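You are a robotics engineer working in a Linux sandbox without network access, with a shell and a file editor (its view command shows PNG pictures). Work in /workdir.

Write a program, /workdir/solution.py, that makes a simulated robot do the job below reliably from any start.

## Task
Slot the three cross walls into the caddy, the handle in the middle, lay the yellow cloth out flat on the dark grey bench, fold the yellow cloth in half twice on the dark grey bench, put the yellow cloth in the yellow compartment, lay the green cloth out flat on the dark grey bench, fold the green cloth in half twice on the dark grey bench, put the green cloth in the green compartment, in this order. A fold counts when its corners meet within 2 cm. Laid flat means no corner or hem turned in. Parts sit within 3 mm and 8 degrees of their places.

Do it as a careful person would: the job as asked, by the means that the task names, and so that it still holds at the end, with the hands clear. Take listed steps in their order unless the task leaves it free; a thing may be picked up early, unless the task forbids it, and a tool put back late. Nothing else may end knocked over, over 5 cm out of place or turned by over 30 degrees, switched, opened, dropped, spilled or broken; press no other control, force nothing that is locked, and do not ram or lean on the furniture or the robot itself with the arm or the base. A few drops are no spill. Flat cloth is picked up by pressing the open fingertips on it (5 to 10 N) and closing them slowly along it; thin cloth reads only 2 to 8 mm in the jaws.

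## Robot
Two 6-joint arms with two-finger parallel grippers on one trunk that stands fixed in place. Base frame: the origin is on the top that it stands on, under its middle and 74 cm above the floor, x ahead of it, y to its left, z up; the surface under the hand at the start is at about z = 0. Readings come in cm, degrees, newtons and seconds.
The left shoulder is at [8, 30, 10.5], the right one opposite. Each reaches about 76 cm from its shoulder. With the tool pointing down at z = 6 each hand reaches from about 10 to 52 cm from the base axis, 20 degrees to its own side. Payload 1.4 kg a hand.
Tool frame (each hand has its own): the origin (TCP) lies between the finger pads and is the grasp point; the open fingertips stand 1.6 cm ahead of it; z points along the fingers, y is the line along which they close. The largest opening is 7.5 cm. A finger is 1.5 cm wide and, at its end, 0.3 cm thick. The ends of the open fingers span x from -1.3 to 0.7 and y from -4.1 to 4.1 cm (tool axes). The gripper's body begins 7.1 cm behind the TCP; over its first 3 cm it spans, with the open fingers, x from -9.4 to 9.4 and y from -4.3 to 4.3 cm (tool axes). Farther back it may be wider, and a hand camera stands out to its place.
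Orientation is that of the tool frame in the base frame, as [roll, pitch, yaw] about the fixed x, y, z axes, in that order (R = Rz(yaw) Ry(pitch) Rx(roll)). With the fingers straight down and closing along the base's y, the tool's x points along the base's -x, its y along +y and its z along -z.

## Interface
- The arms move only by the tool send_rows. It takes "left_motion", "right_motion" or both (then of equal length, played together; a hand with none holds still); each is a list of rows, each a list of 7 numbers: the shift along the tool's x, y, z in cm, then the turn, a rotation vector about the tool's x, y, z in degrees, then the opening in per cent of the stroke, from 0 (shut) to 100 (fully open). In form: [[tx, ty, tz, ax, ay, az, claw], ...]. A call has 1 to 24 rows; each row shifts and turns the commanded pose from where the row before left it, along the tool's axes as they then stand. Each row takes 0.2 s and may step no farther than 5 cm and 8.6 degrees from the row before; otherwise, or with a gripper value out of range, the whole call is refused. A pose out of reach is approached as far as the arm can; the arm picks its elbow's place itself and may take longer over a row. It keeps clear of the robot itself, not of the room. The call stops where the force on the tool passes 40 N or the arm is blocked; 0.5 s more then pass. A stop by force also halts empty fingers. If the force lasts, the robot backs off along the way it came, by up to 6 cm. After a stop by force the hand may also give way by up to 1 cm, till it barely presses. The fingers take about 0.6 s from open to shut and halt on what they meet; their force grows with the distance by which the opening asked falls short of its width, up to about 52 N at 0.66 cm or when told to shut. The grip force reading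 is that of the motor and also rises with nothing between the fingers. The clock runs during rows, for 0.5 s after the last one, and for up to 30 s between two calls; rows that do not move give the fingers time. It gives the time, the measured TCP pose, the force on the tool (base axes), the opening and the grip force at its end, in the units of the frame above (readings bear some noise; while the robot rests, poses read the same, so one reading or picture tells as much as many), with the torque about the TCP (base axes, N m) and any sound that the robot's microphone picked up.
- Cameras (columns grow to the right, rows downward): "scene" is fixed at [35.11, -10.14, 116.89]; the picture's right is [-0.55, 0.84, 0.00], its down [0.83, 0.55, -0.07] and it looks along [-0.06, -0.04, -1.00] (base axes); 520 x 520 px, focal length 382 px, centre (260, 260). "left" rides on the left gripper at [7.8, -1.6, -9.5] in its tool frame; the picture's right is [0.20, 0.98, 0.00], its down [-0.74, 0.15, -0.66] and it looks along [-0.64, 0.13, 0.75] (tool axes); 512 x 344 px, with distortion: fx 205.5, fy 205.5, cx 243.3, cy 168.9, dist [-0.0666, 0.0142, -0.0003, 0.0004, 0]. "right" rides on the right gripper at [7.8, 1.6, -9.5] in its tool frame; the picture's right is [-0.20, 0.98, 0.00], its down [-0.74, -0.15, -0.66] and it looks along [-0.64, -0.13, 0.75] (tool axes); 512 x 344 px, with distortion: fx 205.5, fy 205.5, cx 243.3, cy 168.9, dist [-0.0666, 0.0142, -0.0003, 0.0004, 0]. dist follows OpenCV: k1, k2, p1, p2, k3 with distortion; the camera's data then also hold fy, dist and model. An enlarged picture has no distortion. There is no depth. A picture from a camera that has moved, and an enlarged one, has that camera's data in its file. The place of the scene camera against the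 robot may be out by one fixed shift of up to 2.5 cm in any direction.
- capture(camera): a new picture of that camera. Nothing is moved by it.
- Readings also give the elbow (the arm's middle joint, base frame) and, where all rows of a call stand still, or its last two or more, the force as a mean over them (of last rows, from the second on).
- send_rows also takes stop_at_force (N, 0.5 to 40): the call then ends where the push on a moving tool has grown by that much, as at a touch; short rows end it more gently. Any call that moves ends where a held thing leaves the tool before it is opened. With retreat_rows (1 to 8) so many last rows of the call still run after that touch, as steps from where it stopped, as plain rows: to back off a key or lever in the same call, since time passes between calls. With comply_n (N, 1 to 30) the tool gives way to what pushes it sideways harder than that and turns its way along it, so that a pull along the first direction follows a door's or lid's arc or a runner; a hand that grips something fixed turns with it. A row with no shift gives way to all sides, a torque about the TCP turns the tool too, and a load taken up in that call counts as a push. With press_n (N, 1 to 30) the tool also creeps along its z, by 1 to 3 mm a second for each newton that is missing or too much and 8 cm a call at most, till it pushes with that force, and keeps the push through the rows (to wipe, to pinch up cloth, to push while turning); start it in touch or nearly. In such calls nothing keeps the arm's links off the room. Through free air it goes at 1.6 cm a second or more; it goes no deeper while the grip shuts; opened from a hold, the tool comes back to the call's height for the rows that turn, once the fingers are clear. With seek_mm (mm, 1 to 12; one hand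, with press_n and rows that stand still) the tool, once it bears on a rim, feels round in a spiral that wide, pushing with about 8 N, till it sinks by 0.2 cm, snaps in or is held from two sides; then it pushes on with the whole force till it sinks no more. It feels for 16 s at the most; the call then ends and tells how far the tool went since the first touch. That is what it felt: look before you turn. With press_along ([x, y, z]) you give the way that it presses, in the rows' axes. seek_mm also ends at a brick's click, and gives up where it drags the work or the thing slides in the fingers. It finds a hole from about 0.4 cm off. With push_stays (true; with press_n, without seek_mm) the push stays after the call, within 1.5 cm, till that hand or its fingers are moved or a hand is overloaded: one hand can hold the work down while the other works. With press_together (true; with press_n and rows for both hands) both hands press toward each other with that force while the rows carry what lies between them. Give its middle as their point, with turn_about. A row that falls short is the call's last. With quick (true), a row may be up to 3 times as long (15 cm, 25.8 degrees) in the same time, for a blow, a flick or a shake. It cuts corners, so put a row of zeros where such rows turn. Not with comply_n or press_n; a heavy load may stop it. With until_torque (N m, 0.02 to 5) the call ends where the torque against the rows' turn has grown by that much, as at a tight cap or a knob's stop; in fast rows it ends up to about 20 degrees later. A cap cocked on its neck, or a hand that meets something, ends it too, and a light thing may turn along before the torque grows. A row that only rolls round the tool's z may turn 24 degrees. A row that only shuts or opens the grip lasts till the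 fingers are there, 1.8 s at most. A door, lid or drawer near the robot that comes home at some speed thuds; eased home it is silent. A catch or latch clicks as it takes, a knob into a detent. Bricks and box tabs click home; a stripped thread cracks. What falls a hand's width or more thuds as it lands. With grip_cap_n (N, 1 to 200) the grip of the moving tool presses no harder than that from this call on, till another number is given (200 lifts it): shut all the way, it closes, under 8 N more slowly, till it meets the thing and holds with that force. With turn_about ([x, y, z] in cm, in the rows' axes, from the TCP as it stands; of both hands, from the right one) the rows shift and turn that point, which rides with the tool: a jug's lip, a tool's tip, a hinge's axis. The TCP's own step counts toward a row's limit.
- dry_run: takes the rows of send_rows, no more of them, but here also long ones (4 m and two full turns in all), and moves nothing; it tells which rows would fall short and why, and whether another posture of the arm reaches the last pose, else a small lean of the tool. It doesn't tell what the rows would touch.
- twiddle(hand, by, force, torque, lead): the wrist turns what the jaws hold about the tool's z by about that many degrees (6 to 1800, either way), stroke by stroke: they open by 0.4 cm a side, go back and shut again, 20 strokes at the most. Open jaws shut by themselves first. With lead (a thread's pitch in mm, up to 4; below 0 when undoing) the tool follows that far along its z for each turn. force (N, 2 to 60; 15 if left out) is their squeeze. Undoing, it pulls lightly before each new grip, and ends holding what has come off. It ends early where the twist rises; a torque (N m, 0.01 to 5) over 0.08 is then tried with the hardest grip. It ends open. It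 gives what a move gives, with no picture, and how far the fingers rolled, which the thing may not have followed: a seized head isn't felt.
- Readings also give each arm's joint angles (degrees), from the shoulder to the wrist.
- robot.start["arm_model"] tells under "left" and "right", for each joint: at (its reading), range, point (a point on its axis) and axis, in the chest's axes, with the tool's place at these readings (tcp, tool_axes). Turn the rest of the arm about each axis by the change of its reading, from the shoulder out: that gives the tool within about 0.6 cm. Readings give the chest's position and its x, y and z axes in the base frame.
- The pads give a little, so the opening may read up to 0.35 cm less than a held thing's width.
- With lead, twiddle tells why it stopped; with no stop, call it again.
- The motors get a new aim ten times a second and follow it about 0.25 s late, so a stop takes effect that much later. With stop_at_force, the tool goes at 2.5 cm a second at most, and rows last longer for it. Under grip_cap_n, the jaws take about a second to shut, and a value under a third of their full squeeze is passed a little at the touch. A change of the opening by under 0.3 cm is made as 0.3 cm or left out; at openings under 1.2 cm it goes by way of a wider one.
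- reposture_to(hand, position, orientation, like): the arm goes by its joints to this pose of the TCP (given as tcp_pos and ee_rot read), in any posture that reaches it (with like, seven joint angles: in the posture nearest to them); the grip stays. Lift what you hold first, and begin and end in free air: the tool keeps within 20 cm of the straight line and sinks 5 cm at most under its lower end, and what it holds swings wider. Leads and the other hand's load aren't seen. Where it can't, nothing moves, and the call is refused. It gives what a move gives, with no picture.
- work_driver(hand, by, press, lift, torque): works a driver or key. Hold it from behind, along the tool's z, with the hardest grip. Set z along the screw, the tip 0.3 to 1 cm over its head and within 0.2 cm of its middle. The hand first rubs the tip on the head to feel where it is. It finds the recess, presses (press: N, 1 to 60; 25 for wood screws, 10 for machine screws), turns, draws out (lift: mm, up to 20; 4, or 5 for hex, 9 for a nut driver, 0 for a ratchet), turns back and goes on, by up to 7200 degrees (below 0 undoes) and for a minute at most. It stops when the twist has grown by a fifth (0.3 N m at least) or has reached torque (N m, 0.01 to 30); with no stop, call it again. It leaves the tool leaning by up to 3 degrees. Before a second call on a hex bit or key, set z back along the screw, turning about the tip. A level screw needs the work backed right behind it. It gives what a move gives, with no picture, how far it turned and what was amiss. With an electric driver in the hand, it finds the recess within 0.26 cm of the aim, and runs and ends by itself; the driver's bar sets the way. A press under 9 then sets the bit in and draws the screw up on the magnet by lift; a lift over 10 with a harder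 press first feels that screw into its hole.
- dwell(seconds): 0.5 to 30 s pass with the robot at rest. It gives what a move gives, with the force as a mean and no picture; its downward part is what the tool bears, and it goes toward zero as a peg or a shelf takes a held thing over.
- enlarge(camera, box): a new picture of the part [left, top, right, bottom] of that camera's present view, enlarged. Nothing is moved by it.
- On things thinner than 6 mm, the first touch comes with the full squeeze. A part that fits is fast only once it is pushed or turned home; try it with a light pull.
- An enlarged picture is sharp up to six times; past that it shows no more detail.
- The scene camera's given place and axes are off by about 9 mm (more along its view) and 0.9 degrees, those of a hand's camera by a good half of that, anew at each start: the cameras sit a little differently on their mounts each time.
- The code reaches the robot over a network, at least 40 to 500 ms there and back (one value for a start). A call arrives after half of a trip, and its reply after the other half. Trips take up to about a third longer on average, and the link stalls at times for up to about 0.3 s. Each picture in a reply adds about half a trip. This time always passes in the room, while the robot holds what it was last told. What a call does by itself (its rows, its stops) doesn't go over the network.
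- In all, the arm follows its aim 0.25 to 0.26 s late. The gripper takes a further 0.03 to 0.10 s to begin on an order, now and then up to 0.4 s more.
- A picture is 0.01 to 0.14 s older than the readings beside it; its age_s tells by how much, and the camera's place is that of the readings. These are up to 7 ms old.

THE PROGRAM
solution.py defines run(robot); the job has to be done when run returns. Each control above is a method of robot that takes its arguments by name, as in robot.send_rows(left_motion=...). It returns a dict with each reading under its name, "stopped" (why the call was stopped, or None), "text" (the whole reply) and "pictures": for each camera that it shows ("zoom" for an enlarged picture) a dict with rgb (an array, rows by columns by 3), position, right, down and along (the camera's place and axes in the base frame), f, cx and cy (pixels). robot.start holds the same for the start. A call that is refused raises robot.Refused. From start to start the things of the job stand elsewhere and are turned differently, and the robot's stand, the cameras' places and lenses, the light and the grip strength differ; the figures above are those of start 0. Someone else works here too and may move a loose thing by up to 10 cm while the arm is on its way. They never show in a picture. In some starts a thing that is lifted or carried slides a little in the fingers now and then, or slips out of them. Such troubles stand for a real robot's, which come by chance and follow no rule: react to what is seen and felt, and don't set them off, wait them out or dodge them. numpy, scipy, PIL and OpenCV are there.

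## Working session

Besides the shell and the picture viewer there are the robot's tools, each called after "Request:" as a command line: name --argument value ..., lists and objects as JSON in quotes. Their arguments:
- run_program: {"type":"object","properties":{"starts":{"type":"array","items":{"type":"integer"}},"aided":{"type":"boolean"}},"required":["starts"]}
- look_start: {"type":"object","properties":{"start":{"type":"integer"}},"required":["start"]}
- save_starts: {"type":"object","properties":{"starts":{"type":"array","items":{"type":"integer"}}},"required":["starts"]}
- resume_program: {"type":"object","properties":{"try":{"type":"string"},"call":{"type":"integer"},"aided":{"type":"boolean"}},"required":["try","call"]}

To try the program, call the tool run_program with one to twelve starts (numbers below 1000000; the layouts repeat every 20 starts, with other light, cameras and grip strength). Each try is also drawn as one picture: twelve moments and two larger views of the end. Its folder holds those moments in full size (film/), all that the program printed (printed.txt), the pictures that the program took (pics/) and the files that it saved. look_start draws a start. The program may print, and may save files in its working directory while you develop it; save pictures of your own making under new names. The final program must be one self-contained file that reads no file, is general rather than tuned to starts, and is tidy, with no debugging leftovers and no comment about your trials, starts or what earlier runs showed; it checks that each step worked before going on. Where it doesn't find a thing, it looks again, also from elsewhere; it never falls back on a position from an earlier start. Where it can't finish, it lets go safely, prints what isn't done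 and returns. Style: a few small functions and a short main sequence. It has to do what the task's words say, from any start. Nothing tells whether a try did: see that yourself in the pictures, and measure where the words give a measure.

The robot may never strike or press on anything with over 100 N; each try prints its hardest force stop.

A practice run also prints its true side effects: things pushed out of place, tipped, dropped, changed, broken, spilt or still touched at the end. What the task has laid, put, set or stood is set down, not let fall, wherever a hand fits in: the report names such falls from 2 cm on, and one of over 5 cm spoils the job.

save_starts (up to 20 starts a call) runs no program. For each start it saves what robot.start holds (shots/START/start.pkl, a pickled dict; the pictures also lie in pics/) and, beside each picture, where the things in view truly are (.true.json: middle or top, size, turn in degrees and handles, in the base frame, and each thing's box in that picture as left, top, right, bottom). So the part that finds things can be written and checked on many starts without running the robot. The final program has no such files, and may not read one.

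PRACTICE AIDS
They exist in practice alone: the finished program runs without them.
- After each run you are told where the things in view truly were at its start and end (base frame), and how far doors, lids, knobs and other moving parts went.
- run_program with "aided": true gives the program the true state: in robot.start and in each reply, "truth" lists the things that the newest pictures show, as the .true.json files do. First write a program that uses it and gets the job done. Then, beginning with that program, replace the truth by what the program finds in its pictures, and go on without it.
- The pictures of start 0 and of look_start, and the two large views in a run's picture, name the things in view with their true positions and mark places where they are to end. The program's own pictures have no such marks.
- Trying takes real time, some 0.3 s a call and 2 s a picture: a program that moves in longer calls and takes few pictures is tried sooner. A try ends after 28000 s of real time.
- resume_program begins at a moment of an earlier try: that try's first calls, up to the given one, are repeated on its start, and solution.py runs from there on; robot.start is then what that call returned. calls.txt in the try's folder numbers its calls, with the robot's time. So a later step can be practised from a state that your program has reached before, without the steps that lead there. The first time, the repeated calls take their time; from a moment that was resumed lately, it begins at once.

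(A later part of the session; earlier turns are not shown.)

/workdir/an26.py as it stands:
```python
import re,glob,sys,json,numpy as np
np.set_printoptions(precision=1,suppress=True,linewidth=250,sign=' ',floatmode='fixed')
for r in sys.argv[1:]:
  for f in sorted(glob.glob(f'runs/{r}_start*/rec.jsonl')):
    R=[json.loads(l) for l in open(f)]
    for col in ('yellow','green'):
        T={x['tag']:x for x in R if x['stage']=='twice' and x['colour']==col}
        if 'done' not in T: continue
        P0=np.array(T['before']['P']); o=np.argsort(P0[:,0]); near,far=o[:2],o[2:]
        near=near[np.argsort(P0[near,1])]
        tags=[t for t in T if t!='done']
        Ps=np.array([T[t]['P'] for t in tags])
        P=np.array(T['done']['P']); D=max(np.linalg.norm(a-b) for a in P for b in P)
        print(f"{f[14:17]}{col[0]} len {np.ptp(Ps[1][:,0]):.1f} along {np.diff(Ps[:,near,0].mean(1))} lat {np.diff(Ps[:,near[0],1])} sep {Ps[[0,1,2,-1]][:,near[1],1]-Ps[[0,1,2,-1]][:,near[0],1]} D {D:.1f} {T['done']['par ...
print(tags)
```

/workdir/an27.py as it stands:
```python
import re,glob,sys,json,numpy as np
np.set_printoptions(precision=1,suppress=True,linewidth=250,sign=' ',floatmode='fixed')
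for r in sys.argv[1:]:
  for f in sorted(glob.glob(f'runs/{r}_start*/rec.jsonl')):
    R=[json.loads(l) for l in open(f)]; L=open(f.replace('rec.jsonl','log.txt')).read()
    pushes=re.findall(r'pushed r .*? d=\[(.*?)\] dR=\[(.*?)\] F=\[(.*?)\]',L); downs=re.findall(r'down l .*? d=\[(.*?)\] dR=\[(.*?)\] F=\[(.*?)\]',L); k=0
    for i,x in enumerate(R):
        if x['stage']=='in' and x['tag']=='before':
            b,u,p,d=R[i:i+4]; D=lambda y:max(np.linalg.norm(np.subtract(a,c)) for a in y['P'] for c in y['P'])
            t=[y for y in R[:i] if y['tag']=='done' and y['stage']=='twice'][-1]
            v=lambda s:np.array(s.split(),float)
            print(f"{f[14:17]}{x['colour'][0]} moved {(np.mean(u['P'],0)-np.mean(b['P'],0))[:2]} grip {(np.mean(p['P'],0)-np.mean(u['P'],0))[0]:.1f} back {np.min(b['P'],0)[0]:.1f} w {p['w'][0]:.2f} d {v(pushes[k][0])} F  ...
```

```bash
cd /workdir && for f in runs/08[34]_start*/log.txt; do echo $f $(grep -E "STOP|^## .*_(twice|in|once)|down l|RETRY" $f | sed -E 's/^## (\S+).*/\1/; s/.*STOP ([0-9]+).*/S\1/; s/.*down l.*d=\[[^]]* ([-0-9.]+) *\] dR.*/D\1/; s/^RETRY (\S+).*/R/' | tr '\n' ' '); done
```

```text
runs/083_start184/log.txt yellow_once yellow_twice yellow_in D0.11 green_once green_twice green_in D0.13
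runs/083_start185/log.txt yellow_once yellow_twice yellow_in D0.18 green_once green_twice green_in D0.13 S475 R
runs/083_start186/log.txt yellow_once yellow_twice yellow_in D0.17 green_once green_twice green_in D0.22
runs/083_start187/log.txt yellow_once yellow_twice yellow_in D0.06 green_once green_twice green_in D0.1
runs/083_start188/log.txt yellow_once yellow_twice yellow_in D-0.12 green_once green_twice green_in D-0.14
runs/083_start189/log.txt yellow_once yellow_twice yellow_in D-0.16 green_once green_twice green_in D-0.17
runs/083_start190/log.txt yellow_once yellow_twice S202 yellow_in D2.88 R D0.17 green_once green_twice green_in D0.12
runs/083_start191/log.txt R yellow_once yellow_twice yellow_in D0.38 green_once green_twice green_in D0.35
runs/083_start192/log.txt yellow_once yellow_twice S214 yellow_in D2.84 R D-0.08 green_once green_twice R S487 green_in D2.59 R D-0.12
runs/083_start193/log.txt yellow_once yellow_twice yellow_in D-0.09 green_once green_twice green_in D-0.05
runs/083_start194/log.txt yellow_once yellow_twice yellow_in D0.22 green_once green_twice green_in D0.16
runs/083_start195/log.txt yellow_once yellow_twice yellow_in D0.43 green_once green_twice green_in D0.46
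runs/084_start184/log.txt yellow_once yellow_twice yellow_in D0.07 R D0.18 R D0.15
runs/084_start185/log.txt yellow_once yellow_twice yellow_in D0.16
runs/084_start186/log.txt yellow_once yellow_twice yellow_in D0.14
runs/084_start187/log.txt yellow_once yellow_twice S229 yellow_in D2.96 R D0.14
runs/084_start188/log.txt S110 R yellow_once yellow_twice R yellow_in D-0.13
runs/084_start189/log.txt yellow_once yellow_twice yellow_in D-0.15
runs/084_start190/log.txt yellow_once yellow_twice yellow_in D0.12
runs/084_start191/log.txt yellow_once yellow_twice yellow_in D0.34
runs/084_start192/log.txt yellow_once yellow_twice yellow_in D-0.15
runs/084_start193/log.txt R yellow_once yellow_twice yellow_in D-0.07
runs/084_start194/log.txt yellow_once yellow_twice yellow_in D0.18
runs/084_start195/log.txt S116 R yellow_once yellow_twice yellow_in D0.42
```

```bash
cd /workdir && python3 an27.py 082 083 084 2>&1 | cut -c1-200; python3 an24.py 083 084 | cut -c1-220
```

```text
184y moved [ 1.7  0.5] grip 0.0 back -6.7 w 0.22 d [-0.2 -2.4  0.1] F [ -4.2 -12.8   6.5] left z 0.11 F 6.5 D 1.3 2.0 2.0 1.5
184g moved [ 1.5  0.6] grip 0.1 back -7.2 w 0.24 d [ 0.3 -2.4  0.1] F [ -3.5 -11.5   6.8] left z 0.13 F 5.8 D 1.5 1.6 1.6 1.6
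185y moved [ 1.8  0.4] grip 0.1 back -6.6 w 0.24 d [-0.1 -2.5  0.0] F [ -4.8 -10.4   6.9] left z 0.18 F 6.2 D 1.3 1.1 1.2 1.2
185g moved [ 1.7  0.4] grip 0.0 back -7.2 w 0.24 d [-0.4 -2.6  0.0] F [ -5.1 -10.1   6.9] left z 0.13 F 6.2 D 1.2 1.2 1.3 1.4
186y moved [ 1.4  0.6] grip 0.0 back -7.2 w 0.21 d [-0.2 -2.4  0.1] F [ -5.0 -12.9   7.2] left z 0.17 F 6.7 D 2.1 2.8 2.8 1.8
186g moved [ 1.5  0.2] grip 0.0 back -7.1 w 0.21 d [-0.1 -2.5  0.2] F [ -2.4 -14.1   6.7] left z 0.22 F 6.5 D 1.6 1.9 2.1 1.8
187y moved [ 1.8  0.4] grip -0.5 back -7.3 w 0.15 d [-0.3 -2.6  0.0] F [ -4.5 -12.5   7.6] left z 0.06 F 4.9 D 2.8 3.0 3.0 2.7
187g moved [ 2.0  0.4] grip 0.0 back -6.9 w 0.23 d [-0.3 -2.4  0.1] F [ -3.6 -10.9   5.8] left z 0.10 F 5.8 D 1.8 2.0 2.0 1.6
188y moved [ 1.7  0.6] grip 0.0 back -6.8 w 0.25 d [-0.2 -2.3  0.1] F [ -5.0 -11.9   6.1] left z -0.12 F 6.1 D 1.3 1.4 1.4 1.2
188g moved [ 1.5  0.3] grip 0.1 back -7.0 w 0.23 d [-0.1 -2.3  0.1] F [ -3.1 -12.6   7.0] left z -0.14 F 6.0 D 1.7 1.7 1.6 1.8
189y moved [ 1.5  0.5] grip 0.0 back -7.2 w 0.26 d [-0.5 -2.6  0.1] F [ -4.8 -11.7   6.7] left z -0.16 F 6.0 D 1.2 1.4 1.5 1.4
189g moved [ 1.5  0.4] grip 0.1 back -7.1 w 0.26 d [-0.5 -2.6  0.1] F [ -6.0 -12.8   9.5] left z -0.17 F 6.2 D 1.6 2.2 2.2 1.8
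190y moved [ 1.5  0.5] grip 0.2 back -6.8 w 0.00 d [ 0.2 -2.5 -0.0] F [-3.2 -6.4  5.9] left z 2.88 F 1.5 D 1.2 1.1 1.2 1.2
190y moved [ 1.3  0.3] grip 0.1 back -6.8 w 0.24 d [-0.3 -3.2  0.1] F [ -4.1 -15.7   7.7] left z 0.17 F 6.1 D 1.2 1.2 1.2 1.5
190g moved [ 1.5  0.6] grip 0.0 back -6.9 w 0.26 d [-0.4 -2.5  0.2] F [ -4.0 -12.8   5.9] left z 0.12 F 6.0 D 1.5 1.5 1.3 1.5
191y moved [ 2.2  0.3] grip 0.0 back -7.3 w 0.24 d [-0.2 -2.2  0.1] F [ -5.0 -10.5   6.3] left z 0.38 F 6.7 D 1.9 2.4 2.3 1.7
191g moved [ 1.9  0.5] grip -0.0 back -7.3 w 0.24 d [-0.3 -2.3  0.1] F [ -4.5 -11.4   7.5] left z 0.35 F 5.4 D 1.5 1.7 1.8 1.9
192y moved [ 1.9  0.7] grip -0.2 back -7.4 w 0.00 d [-0.3 -2.2  0.0] F [-3.4 -7.5  4.9] left z 2.84 F 2.1 D 3.3 3.0 3.1 3.1
192y moved [ 2.0  0.3] grip 0.0 back -7.5 w 0.22 d [-0.1 -2.8  0.1] F [ -4.5 -12.0   5.6] left z -0.08 F 4.3 D 3.3 3.1 3.1 3.2
192g moved [ 2.0  0.4] grip -0.4 back -7.1 w 0.00 d [-0.2 -2.3  0.0] F [-1.6 -7.4  6.2] left z 2.59 F 1.5 D 3.7 4.1 4.0 4.0
192g moved [ 1.9  0.4] grip 0.2 back -7.1 w 0.22 d [-0.4 -2.9  0.1] F [ -5.1 -14.3   7.8] left z -0.12 F 5.3 D 3.7 4.0 3.9 4.5
193y moved [ 1.7  0.2] grip 0.1 back -7.2 w 0.26 d [-0.3 -2.4  0.1] F [ -5.0 -11.2   7.1] left z -0.09 F 5.2 D 1.7 2.0 2.0 1.7
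193g moved [ 1.7  0.3] grip 0.0 back -7.2 w 0.22 d [-0.4 -2.4  0.1] F [ -6.4 -13.2   8.2] left z -0.05 F 5.9 D 1.4 1.4 1.5 1.3
194y moved [ 1.9  0.2] grip -0.0 back -7.3 w 0.18 d [-0.0 -2.4  0.1] F [-3.2 -9.2  6.2] left z 0.22 F 5.9 D 2.0 3.1 3.3 5.7
194g moved [ 2.1  0.3] grip 0.1 back -7.1 w 0.28 d [-0.0 -2.5  0.1] F [-5.1 -9.9  7.4] left z 0.16 F 6.8 D 1.4 1.6 1.6 1.6
195y moved [ 1.9  0.3] grip 0.0 back -7.1 w 0.22 d [-0.1 -2.3  0.1] F [-4.0 -9.3  7.0] left z 0.43 F 5.4 D 1.1 1.6 1.6 1.4
195g moved [ 1.8  0.4] grip 0.1 back -6.9 w 0.22 d [-0.3 -2.3  0.1] F [ -5.4 -12.0   7.5] left z 0.46 F 7.0 D 1.3 1.3 1.4 1.2
184y moved [ 1.4  0.4] grip 0.0 back -7.3 w 0.00 d [-0.3 -2.5  0.1] F [ -5.0 -12.1  10.1] left z 0.07 F 6.3 D 2.6 2.7 2.7 2.7
184y moved [ 1.3  0.6] grip -0.2 back -6.7 w 0.00 d [-0.1 -3.2  0.2] F [ -4.8 -15.3   6.9] left z 0.18 F 5.8 D 2.6 2.7 2.7 2.7
184y moved [ 1.9  0.7] grip -0.3 back -6.8 w 0.13 d [-0.4 -3.5  0.2] F [ -5.6 -15.5   7.7] left z 0.15 F 4.2 D 2.6 2.7 2.8 6.0
185y moved [ 1.8  0.4] grip 0.0 back -6.6 w 0.24 d [-0.2 -2.5  0.1] F [ -4.3 -10.7   7.3] left z 0.16 F 5.9 D 1.5 1.5 1.2 1.0
186y moved [ 1.7  0.1] grip 0.1 back -6.8 w 0.21 d [ 0.0 -2.2  0.1] F [ -2.8 -10.6   6.0] left z 0.14 F 4.6 D 1.8 1.8 1.5 1.4
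187y moved [ 0.6  0.6] grip 1.4 back -7.7 w 0.00 d [-0.3 -3.4 -0.0] F [ -1.9 -10.0   6.3] left z 2.96 F 1.1 D 2.0 2.1 2.1 2.1
187y moved [ 1.6  0.4] grip 0.2 back -7.6 w 0.23 d [-0.4 -2.9  0.1] F [ -5.9 -14.5   6.7] left z 0.14 F 5.1 D 2.0 2.0 1.7 1.7
188y moved [ 1.9  0.3] grip -0.2 back -6.8 w 0.21 d [-0.2 -2.5  0.1] F [ -4.5 -10.9   7.9] left z -0.13 F 5.6 D 1.6 1.9 1.7 1.4
189y moved [ 1.8  0.5] grip -0.1 back -6.9 w 0.26 d [-0.6 -2.4  0.1] F [ -5.3 -11.8   5.8] left z -0.15 F 5.1 D 1.4 1.4 1.4 1.4
190y moved [ 1.3  0.6] grip 0.0 back -6.8 w 0.28 d [-0.2 -2.7  0.1] F [ -4.1 -13.1   7.1] left z 0.12 F 6.6 D 1.2 1.3 1.2 1.0
191y moved [ 2.1  0.4] grip -0.3 back -6.9 w 0.24 d [-0.4 -2.1  0.1] F [ -4.7 -11.2   7.1] left z 0.34 F 6.0 D 1.9 2.1 1.8 1.8
192y moved [ 1.7  0.4] grip 0.3 back -7.2 w 0.26 d [-0.1 -2.2  0.1] F [ -3.9 -11.5   5.7] left z -0.15 F 5.4 D 2.2 2.4 2.6 3.5
193y moved [ 1.7  0.5] grip -0.0 back -7.1 w 0.22 d [-0.2 -2.5  0.1] F [ -5.4 -12.6   6.8] left z -0.07 F 6.0 D 1.7 1.7 1.6 1.5
194y moved [ 1.8  0.2] grip 0.0 back -7.1 w 0.23 d [-0.2 -2.3  0.1] F [ -5.0 -12.3   7.9] left z 0.18 F 4.6 D 1.1 1.2 1.4 1.7
195y moved [ 1.9  0.4] grip 0.1 back -7.1 w 0.22 d [-0.1 -2.1  0.1] F [ -4.6 -11.3   6.4] left z 0.42 F 5.9 D 1.7 1.7 1.2 1.4
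184y w0.33 nearshift [ 0.1 -0.5] [-0.  -0.1] tip [ 3.7  3.8  1.6] n [ 0.2  0.5  0.1] [-0.2 -0.5  0.2] lo [ 0.3 -0.2  1.1] hi [-0.8 -0.2  0.5] D 1.3 1.2 end 1.5
184g w0.33 nearshift [-0.3 -0.3] [ 0.1 -0.1] tip [ 4.   3.5  1.7] n [ 0.3  0.4  0.1] [-0.3 -0.4  0.2] lo [-0.1  0.4  1.1] hi [-1.  -0.   0.7] D 1.5 1.4 end 1.6
185y w0.32 nearshift [-0.6  0.2] [-0.1 -0.1] tip [ 4.3  4.   1.7] n [ 0.2  0.4  0.1] [-0.2 -0.4  0.2] lo [ 0.4  0.5  0.9] hi [-0.5  0.3  0.2] D 1.3 1.1 end 1.2
185g w0.32 nearshift [-0.8  0.2] [-0. -0.] tip [ 4.6  3.4  1.6] n [ 0.3  0.3  0.1] [-0.3 -0.3  0.2] lo [ 0.5  0.5  0.6] hi [-0.2 -0.   0.5] D 1.2 1.1 end 1.4
186y w0.32 nearshift [-0.2  0.3] [-0.2  0. ] tip [ 4.7  2.9  1.4] n [ 0.2  0.7  0.1] [-0.2 -0.7  0.2] lo [ 1.3 -0.6  1.3] hi [-0.3 -0.3  1.1] D 2.1 1.7 end 1.8
186g w0.32 nearshift [-0.6 -0. ] [-0. -0.] tip [ 4.2  3.3  1.6] n [ 0.2  0.5  0.1] [-0.2 -0.5  0.2] lo [ 0.6 -0.3  1.4] hi [-0.2 -0.5  0.8] D 1.6 1.0 end 1.8
187y w0.34 nearshift [-1.4  0.3] [-0.2  0.1] tip [ 5.2  2.3  1.5] n [ 0.1  0.8  0.1] [-0.1 -0.8  0.2] lo [ 1.8 -1.1  1.3] hi [ 0.4 -1.2  0.8] D 2.8 2.6 end 2.7
187g w0.38 nearshift [ 0.4 -0.5] [ 0.  0.] tip [ 4.8  3.4  1.7] n [-0.   0.5  0.1] [ 0.  -0.5  0.2] lo [ 1.  -0.5  1.2] hi [ 0.1 -0.6  0.6] D 1.8 1.5 end 1.6
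188y w0.32 nearshift [-0.4  0. ] [ 0.1 -0.1] tip [ 3.8  3.8  1.6] n [ 0.3  0.3  0.1] [-0.3 -0.3  0.2] lo [ 0.5 -0.4  0.7] hi [-0.3 -0.8  0.6] D 1.3 1.2 end 1.2
188g w0.29 nearshift [-0.6  0. ] [ 0.  -0.1] tip [ 3.6  3.8  1.5] n [ 0.4  0.3  0.1] [-0.4 -0.3  0.2] lo [ 0.3 -0.5  0.7] hi [-0.8 -0.8  0.6] D 1.7 1.6 end 1.8
189y w0.37 nearshift [-0.5  0.1] [-0.1  0. ] tip [ 4.4  3.7  1.6] n [ 0.3  0.3  0.1] [-0.4 -0.3  0.2] lo [ 0.1  0.4  1. ] hi [-0.7  0.3  0.6] D 1.2 1.0 end 1.4
189g w0.37 nearshift [-0.4 -0.7] [-0.2  0. ] tip [ 4.4  3.5  1.4] n [ 0.3  0.6  0.1] [-0.3 -0.6  0.2] lo [ 0.8 -0.2  1.3] hi [-0.4 -0.5  0.6] D 1.6 1.3 end 1.8
190y w0.34 nearshift [-0.2  0.1] [ 0.  0.] tip [ 4.1  3.8  1.6] n [ 0.3  0.4  0.1] [-0.3 -0.4  0.2] lo [ 0.1  0.4  1. ] hi [-0.5  0.3  0.7] D 1.2 1.0 end 1.5
190g w0.34 nearshift [-0.8  0.2] [-0.1  0. ] tip [ 4.   3.7  1.7] n [ 0.4  0.3  0.1] [-0.3 -0.3  0.2] lo [-0.3  0.4  0.9] hi [-1.  -0.1  0.5] D 1.5 1.5 end 1.5
191y w0.39 nearshift [-0.1 -0.3] [ 0.  0.] tip [ 4.5  3.7  1.5] n [ 0.1  0.6  0.1] [-0.1 -0.6  0.2] lo [ 1.1 -0.5  1.2] hi [ 0.  -0.6  0.6] D 1.9 1.5 end 1.7
191g w0.37 nearshift [ 0.  -0.4] [-0.1  0. ] tip [ 4.1  3.9  1.4] n [ 0.2  0.5  0.1] [-0.2 -0.5  0.2] lo [ 0.8  0.   1.2] hi [-0.  -0.2  0.7] D 1.5 1.1 end 1.9
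192y w0.26 nearshift [ 0.2 -0. ] [-0.  0.] tip [ 3.7  4.   1.6] n [ 0.6  0.1  0.1] [-0.6 -0.1  0.1] lo [ 1.2  2.1  1.8] hi [-0.9  0.6  0.1] D 3.3 2.9 end 3.2
192g w0.22 nearshift [ 0.3  0. ] [-1.8  0.8] tip [ 3.6  3.   1.8] n [ 0.7  0.3  0.1] [-0.7 -0.3  0.2] lo [ 1.7  1.8  2. ] hi [-1.3  0.2  0.9] D 3.7 3.4 end 4.5
193y w0.33 nearshift [ 0.2 -0. ] [-0.1  0.1] tip [ 4.3  3.3  1.6] n [ 0.1  0.6  0.1] [-0.1 -0.6  0.2] lo [ 0.8 -0.2  1.2] hi [-0.8 -0.2  0.6] D 1.7 1.6 end 1.7
193g w0.33 nearshift [-0.1  0. ] [-0.2  0. ] tip [ 3.7  3.5  1.5] n [ 0.4  0.4  0.1] [-0.4 -0.4  0.2] lo [ 0.2 -0.1  0.9] hi [-0.6 -0.5  0.5] D 1.4 1.4 end 1.3
194y w0.35 nearshift [ 0.2 -0.4] [-0.1  0. ] tip [ 4.6  3.6  1.5] n [ 0.   0.6  0.1] [-0.  -0.7  0.3] lo [ 1.5 -0.3  1.1] hi [ 0.4 -0.4  0.7] D 2.0 1.7 end 5.7
194g w0.35 nearshift [-0.2  0.1] [ 0.  0.] tip [ 4.2  4.3  1.7] n [ 0.2  0.3  0.1] [-0.2 -0.3  0.2] lo [ 0.4  0.5  1.1] hi [-0.3  0.2  0.6] D 1.4 1.1 end 1.6
195y w0.31 nearshift [-0.5  0. ] [-0.1  0. ] tip [ 4.3  3.8  1.5] n [ 0.2  0.4  0.1] [-0.2 -0.4  0.2] lo [ 0.7 -0.1  0.7] hi [-0.1 -0.1  0.5] D 1.1 0.9 end 1.4
195g w0.37 nearshift [-0.9  0.2] [ 0.  0.] tip [ 4.2  3.5  1.6] n [ 0.2  0.5  0.1] [-0.2 -0.5  0.2] lo [ 0.5 -0.2  0.9] hi [-0.2 -0.7  0.5] D 1.3 1.2 end 1.2
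184y w0.29 nearshift [-1.8 -1.3] [-2.5  1. ] tip [ 4.7  4.2  1.6] n [ 0.4  0.8  0.1] [-0.4 -0.8  0.1] lo [-1.   0.1  1.1] hi [-2.1  0.   0.5] D 2.6 2.6 end 6.0
185y w0.32 nearshift [-1.1 -0.1] [ 0.1 -0.1] tip [ 4.3  3.8  1.7] n [ 0.2  0.4  0.1] [-0.2 -0.4  0.2] lo [-0.5  0.3  1.1] hi [-1.2 -0.   0.5] D 1.5 1.5 end 1.0
186y w0.32 nearshift [-1.1 -0. ] [ 0.1 -0.1] tip [ 4.   3.8  1.7] n [ 0.2  0.5  0.1] [-0.2 -0.5  0.2] lo [-0.3 -0.2  0.8] hi [-1.1 -0.5  0.4] D 1.8 1.8 end 1.4
187y w0.30 nearshift [-0.8 -0.7] [ 0.  0.] tip [ 4.3  2.9  1.6] n [ 0.2  0.8  0.1] [-0.2 -0.8  0.2] lo [ 0.  -0.1  0.6] hi [-1.6  0.   0.6] D 2.0 1.9 end 1.7
188y w0.80 nearshift [-0.1 -0. ] [-0.  -0.1] tip [ 3.9  3.6  1.6] n [ 0.5  0.2  0.1] [-0.5 -0.2  0.1] lo [-0.5  0.7  1.1] hi [-1.  -0.3  0.2] D 1.6 1.6 end 1.4
189y w0.33 nearshift [-1.   0.2] [ 0.  -0.1] tip [ 4.3  3.4  1.8] n [ 0.3  0.3  0.1] [-0.3 -0.3  0.2] lo [ 0.2 -0.2  0.9] hi [-0.7 -0.6  0.4] D 1.4 1.4 end 1.4
190y w0.38 nearshift [-0.7 -0.2] [-0.1 -0. ] tip [ 3.8  3.9  1.5] n [ 0.2  0.4  0.1] [-0.2 -0.4  0.2] lo [-0.   0.1  0.5] hi [-0.9 -0.1  0.2] D 1.2 1.2 end 1.0
191y w0.32 nearshift [-0.6 -0.5] [-0.  -0.1] tip [ 4.   3.4  1.7] n [ 0.2  0.5  0.1] [-0.2 -0.5  0.2] lo [ 0.1 -0.6  1.1] hi [-1.3 -0.4  0.8] D 1.9 1.8 end 1.8
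192y w0.33 nearshift [-0.8 -0.1] [ 0.  -0.1] tip [ 4.   3.5  1.8] n [ 0.3  0.4  0.1] [-0.3 -0.4  0.2] lo [-1.1 -0.1  1.4] hi [-1.7 -0.5  0.4] D 2.2 2.2 end 3.5
193y w0.33 nearshift [-0.6 -0.2] [-0.1  0. ] tip [ 3.8  4.1  1.6] n [ 0.3  0.4  0.1] [-0.3 -0.4  0.2] lo [-0.2  0.1  1. ] hi [-1.  -0.5  0.6] D 1.7 1.6 end 1.5
194y w0.35 nearshift [-0.4 -0. ] [-0.1 -0. ] tip [ 4.   3.7  1.4] n [ 0.1  0.4  0.1] [-0.1 -0.4  0.2] lo [ 0.4  0.   1.1] hi [-0.3  0.1  0.6] D 1.1 0.9 end 1.7
195y w0.31 nearshift [-1.4 -0. ] [ 0.1 -0.1] tip [ 3.9  4.   1.7] n [ 0.2  0.4  0.1] [-0.2 -0.4  0.2] lo [-0.5  0.   1. ] hi [-1.3 -0.2  0.3] D 1.7 1.7 end 1.4
```

```bash
cd /workdir && diff old/src18/h_cloth.py src/h_cloth.py; python3 an26.py 083 084 | cut -c1-250
```

```text
407,408c407,410
<     haul(along(held, way, (0, 4, 0), (0, 8, 4), (-3, hang + 1.5, 10), (-4, hang + 3, 12)), step=1.4)
<     haul(along(held, way, (-2, hang + .8, 12), (2.5, hang - .8, 16), (6.5, hang - 3, 20), (11.5, 3, 20), (13.5, .8, 20)), step=1.2)
---
>     haul(along(held, way, (0, 4, 0), (0, 8, 4), (-3, hang + 1.5, 10), (-7, hang + 2.7, 12)), step=1.4)
>     tr('hung', arms[:1])  # dev
>     haul(along(held, way, (2.5, hang - .6, 16), (6.5, hang - 3, 20), (11.5, 3, 20), (13.5, .8, 20)), step=1.2)
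>     tr('down', arms[:1])  # dev
444,447c446,448
<     run = dist(start, corner + inset * inward) - 4.9
<     rise = [(run * (1 - np.cos(np.pi * part)) / 2, .42 * run * np.sin(np.pi * part), 18 * part) for part in (.14, .28, .4, .5)]
<     haul(along({arm: (start, axes)}, way, *rise), step=1.4)
<     for doubt, *steps in ((6, (-11, 8.3, 18), (-8.1, 6.2, 18)), (2.5, (-6.4, 4, 18), (-4.7, 2.3, 18)), (1.5, (-depth, 1.5, 18))):
---
>     tr('unpinned', [arm])  # dev
>     haul(along({arm: (start, axes)}, way, (2.2, 3.2, 3), (5.2, 6.4, 5), (8.2, 8.8, 7), (10.6, 9.6, 9)), step=1.4)
>     for doubt, *steps in ((6, (-11, 9.4, 18), (-8.1, 7.6, 18)), (2.5, (-6, 5.5, 18), (-4.6, 3.1, 18)), (1.5, (-depth, 1.5, 18))):
450c451
<             corner = corner + (shift if arm.aim[0][2] > 4 else shift @ way * way)  # low down, the fold no longer rolls sideways
---
>             corner = corner + (shift if arm.aim[0][2] > 5 else shift @ way * way)  # low down, the fold no longer rolls sideways
511a513
>     angle = yaw - 270  # turning clockwise draws the top layer toward its corner
513c515
<         patch = bring(cell, colour, patch, place, yaw + 90)
---
>         patch = bring(cell, colour, patch, place, angle)
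523c525
<         patch = cloth_patch(cell, cell.overhead(place + 26 * DIAGONALS), colour, yaw + 90, 8)
---
>         patch = cloth_patch(cell, cell.overhead(place + 26 * DIAGONALS), colour, angle, 8)
184y len 25.1 along [ 0.0  0.2  0.0 -0.0 -0.1 -0.0] lat [-0.0 -0.7  0.0  0.1  0.0 -0.1] sep [ 0.7  0.7  1.0  1.0] D 1.3 {}
184g len 25.4 along [ 0.1 -0.3 -0.1  0.0  0.0  0.1] lat [ 0.0 -0.4  0.0  0.0  0.0 -0.1] sep [ 0.6  0.6  0.8  0.8] D 1.5 {}
185y len 25.9 along [ 0.1 -0.6  0.0  0.0 -0.0 -0.1] lat [ 0.0  0.1  0.0  0.0  0.1 -0.1] sep [ 0.8  0.8  0.9  0.8] D 1.3 {}
185g len 26.7 along [ 0.0 -0.7  0.0  0.0 -0.2 -0.0] lat [ 0.0  0.1  0.0  0.0  0.1 -0.0] sep [ 0.6  0.6  0.7  0.6] D 1.2 {}
186y len 24.0 along [ 0.5  0.0  0.0 -0.4 -0.3 -0.2] lat [ 0.2 -0.5  0.0  0.2  0.2  0.0] sep [ 0.8  0.8  1.3  1.4] D 2.1 {}
186g len 24.6 along [ 0.0 -0.6  0.0  0.0  0.0 -0.0] lat [ 0.0 -0.1  0.0  0.0  0.0  0.0] sep [ 1.0  1.0  1.1  1.0] D 1.6 {}
187y len 24.8 along [ 0.1  0.0 -0.1 -0.8 -0.6 -0.2] lat [ 0.1 -0.9  0.0  0.5  0.3  0.1] sep [ 0.9  0.8  1.6  1.6] D 2.8 {}
187g len 25.3 along [ 0.1  0.5  0.0  0.0 -0.2  0.0] lat [ 0.1 -0.8  0.0  0.0  0.1  0.0] sep [ 0.9  0.8  1.1  1.1] D 1.8 {}
188y len 26.9 along [-0.1 -0.2 -0.0 -0.1  0.0  0.1] lat [ 0.1 -0.1  0.0  0.0  0.0  0.0] sep [ 0.5  0.5  0.6  0.5] D 1.3 {}
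188g len 27.0 along [ 0.0 -0.6 -0.1  0.0  0.0  0.0] lat [ 0.0 -0.0  0.0  0.0  0.1 -0.1] sep [ 0.5  0.5  0.5  0.5] D 1.7 {}
189y len 25.7 along [ 0.1 -0.4  0.0 -0.1 -0.1 -0.1] lat [ 0.0  0.1  0.0  0.0  0.0  0.1] sep [ 0.7  0.7  0.7  0.6] D 1.2 {}
189g len 25.2 along [ 0.2  0.1 -0.1 -0.4 -0.3 -0.2] lat [ 0.1 -0.9  0.1  0.2 -0.4  0.0] sep [ 0.7  0.6  1.2  1.1] D 1.6 {}
190y len 25.6 along [ 0.2 -0.2  0.0  0.0 -0.1  0.0] lat [ 0.1 -0.0  0.0  0.0  0.0  0.0] sep [ 0.8  0.8  0.8  0.8] D 1.2 {}
190g len 25.8 along [ 0.0 -0.8  0.0  0.0  0.0 -0.1] lat [ 0.0  0.2  0.0  0.0  0.0  0.0] sep [ 0.7  0.7  0.6  0.6] D 1.5 {}
191y len 25.2 along [ 0.0  0.1  0.0 -0.1 -0.2  0.0] lat [ 0.0 -0.5  0.0  0.0  0.0  0.0] sep [ 0.9  0.9  1.2  1.2] D 1.9 {}
191g len 25.2 along [ 0.0 -0.1  0.0  0.0  0.1 -0.1] lat [ 0.0 -0.5  0.0  0.1 -0.1  0.0] sep [ 0.6  0.6  1.0  0.9] D 1.5 {}
192y len 25.4 along [ 0.1  0.1  0.0  0.0  0.0 -0.0] lat [ 0.0 -0.1  0.0  0.0  0.0  0.0] sep [ 0.1  0.0  0.2  0.2] D 3.3 {}
192g len 26.0 along [-0.0  0.1  0.2  0.0 -0.0  0.0 -1.8] lat [ 0.1 -0.1  0.0  0.0  0.0  0.0  0.9] sep [ 0.7  0.6  0.7  0.5] D 3.7 {}
193y len 24.5 along [ 0.5 -0.0  0.0 -0.0 -0.3 -0.1] lat [ 0.1 -0.4  0.0  0.0  0.1  0.0] sep [ 0.8  0.8  1.2  1.3] D 1.7 {}
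193g len 26.5 along [ 0.0 -0.2  0.0 -0.1  0.2 -0.2] lat [ 0.1  0.0  0.0  0.0 -0.1  0.0] sep [ 0.8  0.8  0.8  0.8] D 1.4 {}
194y len 25.2 along [ 0.1  0.5  0.0 -0.1 -0.4 -0.1] lat [ 0.1 -1.1  0.0  0.1  0.2  0.0] sep [ 0.8  0.7  1.4  1.3] D 2.0 {}
194g len 25.7 along [ 0.0 -0.0  0.0  0.0 -0.1  0.0] lat [ 0.0  0.0  0.0  0.0  0.1  0.0] sep [ 0.7  0.7  0.7  0.6] D 1.4 {}
195y len 26.2 along [ 0.0 -0.4  0.0  0.0 -0.1 -0.1] lat [ 0.0 -0.0  0.0  0.0  0.0  0.0] sep [ 0.8  0.8  0.9  0.9] D 1.1 {}
195g len 26.3 along [ 0.0 -0.6 -0.0 -0.1 -0.1  0.0] lat [ 0.0  0.1  0.1  0.0 -0.0  0.0] sep [ 0.9  0.9  1.0  0.9] D 1.3 {}
184y len 25.1 along [ 0.4  0.3 -1.4 -0.1 -0.1 -0.9 -2.5] lat [ 0.1 -0.6 -0.3  0.0 -0.1 -0.6  1.1] sep [ 1.4  1.3  1.8  1.6] D 2.6 {}
185y len 25.5 along [ 0.0 -0.0 -1.1 -0.1  0.0  0.1  0.1] lat [ 0.0  0.0 -0.1 -0.0  0.0  0.0 -0.1] sep [ 0.8  0.8  0.8  0.8] D 1.5 {}
186y len 26.4 along [ 0.0 -0.1 -1.0 -0.0  0.0  0.1  0.1] lat [ 0.0 -0.1  0.1  0.0  0.0 -0.1 -0.1] sep [ 1.0  1.0  1.1  1.1] D 1.8 {}
187y len 24.3 along [ 1.2 -0.1 -1.5 -0.5  0.0  0.0  0.0] lat [-0.8  0.0 -0.4  0.1  0.0  0.0  0.0] sep [ 0.9  1.5  1.5  1.5] D 2.0 {}
188y len 25.9 along [ 0.2 -0.2  0.0 -0.1 -0.0  0.0  0.0 -0.0] lat [ 0.1 -0.1 -0.0 -0.1  0.0  0.0 -0.0 -0.1] sep [ 0.3  0.2  0.3  0.4] D 1.6 {}
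189y len 26.1 along [ 0.0  0.0 -1.0  0.0  0.0  0.0  0.0] lat [ 0.0  0.0  0.2  0.0  0.0  0.0 -0.1] sep [ 0.7  0.7  0.8  0.7] D 1.4 {}
190y len 26.2 along [ 0.0 -0.1 -0.9 -0.0  0.0  0.3 -0.1] lat [ 0.0 -0.1  0.1 -0.1  0.1 -0.2 -0.1] sep [ 0.8  0.8  0.8  0.8] D 1.2 {}
191y len 24.9 along [ 0.1  0.0 -0.7  0.0  0.0  0.0 -0.0] lat [-0.0 -0.3 -0.4  0.0  0.1  0.0 -0.1] sep [ 0.9  1.0  1.1  1.1] D 1.9 {}
192y len 26.2 along [ 0.1 -0.0 -1.0 -0.0  0.0  0.0  0.0] lat [-0.0 -0.1 -0.1  0.0  0.0 -0.0  0.0] sep [ 0.7  0.7  0.8  0.7] D 2.2 {}
193y len 27.0 along [ 0.1 -0.0 -0.9  0.0  0.0  0.3 -0.1] lat [-0.0 -0.1 -0.0  0.0  0.0 -0.1  0.0] sep [ 0.8  0.8  0.8  0.8] D 1.7 {}
194y len 25.6 along [ 0.0  0.0 -0.7  0.0  0.0  0.2 -0.1] lat [ 0.0  0.0  0.1  0.0  0.0 -0.1 -0.0] sep [ 0.8  0.8  0.8  0.8] D 1.1 {}
195y len 26.5 along [ 0.0 -0.1 -1.2 -0.1  0.0  0.0  0.1] lat [ 0.0  0.0 -0.0  0.0  0.0  0.0 -0.1] sep [ 0.8  0.8  0.8  0.8] D 1.7 {}
['before', 'pinched', 'unpinned', 'sight6', 'sight2.5', 'sight1.5', 'down', 'ironed']
```

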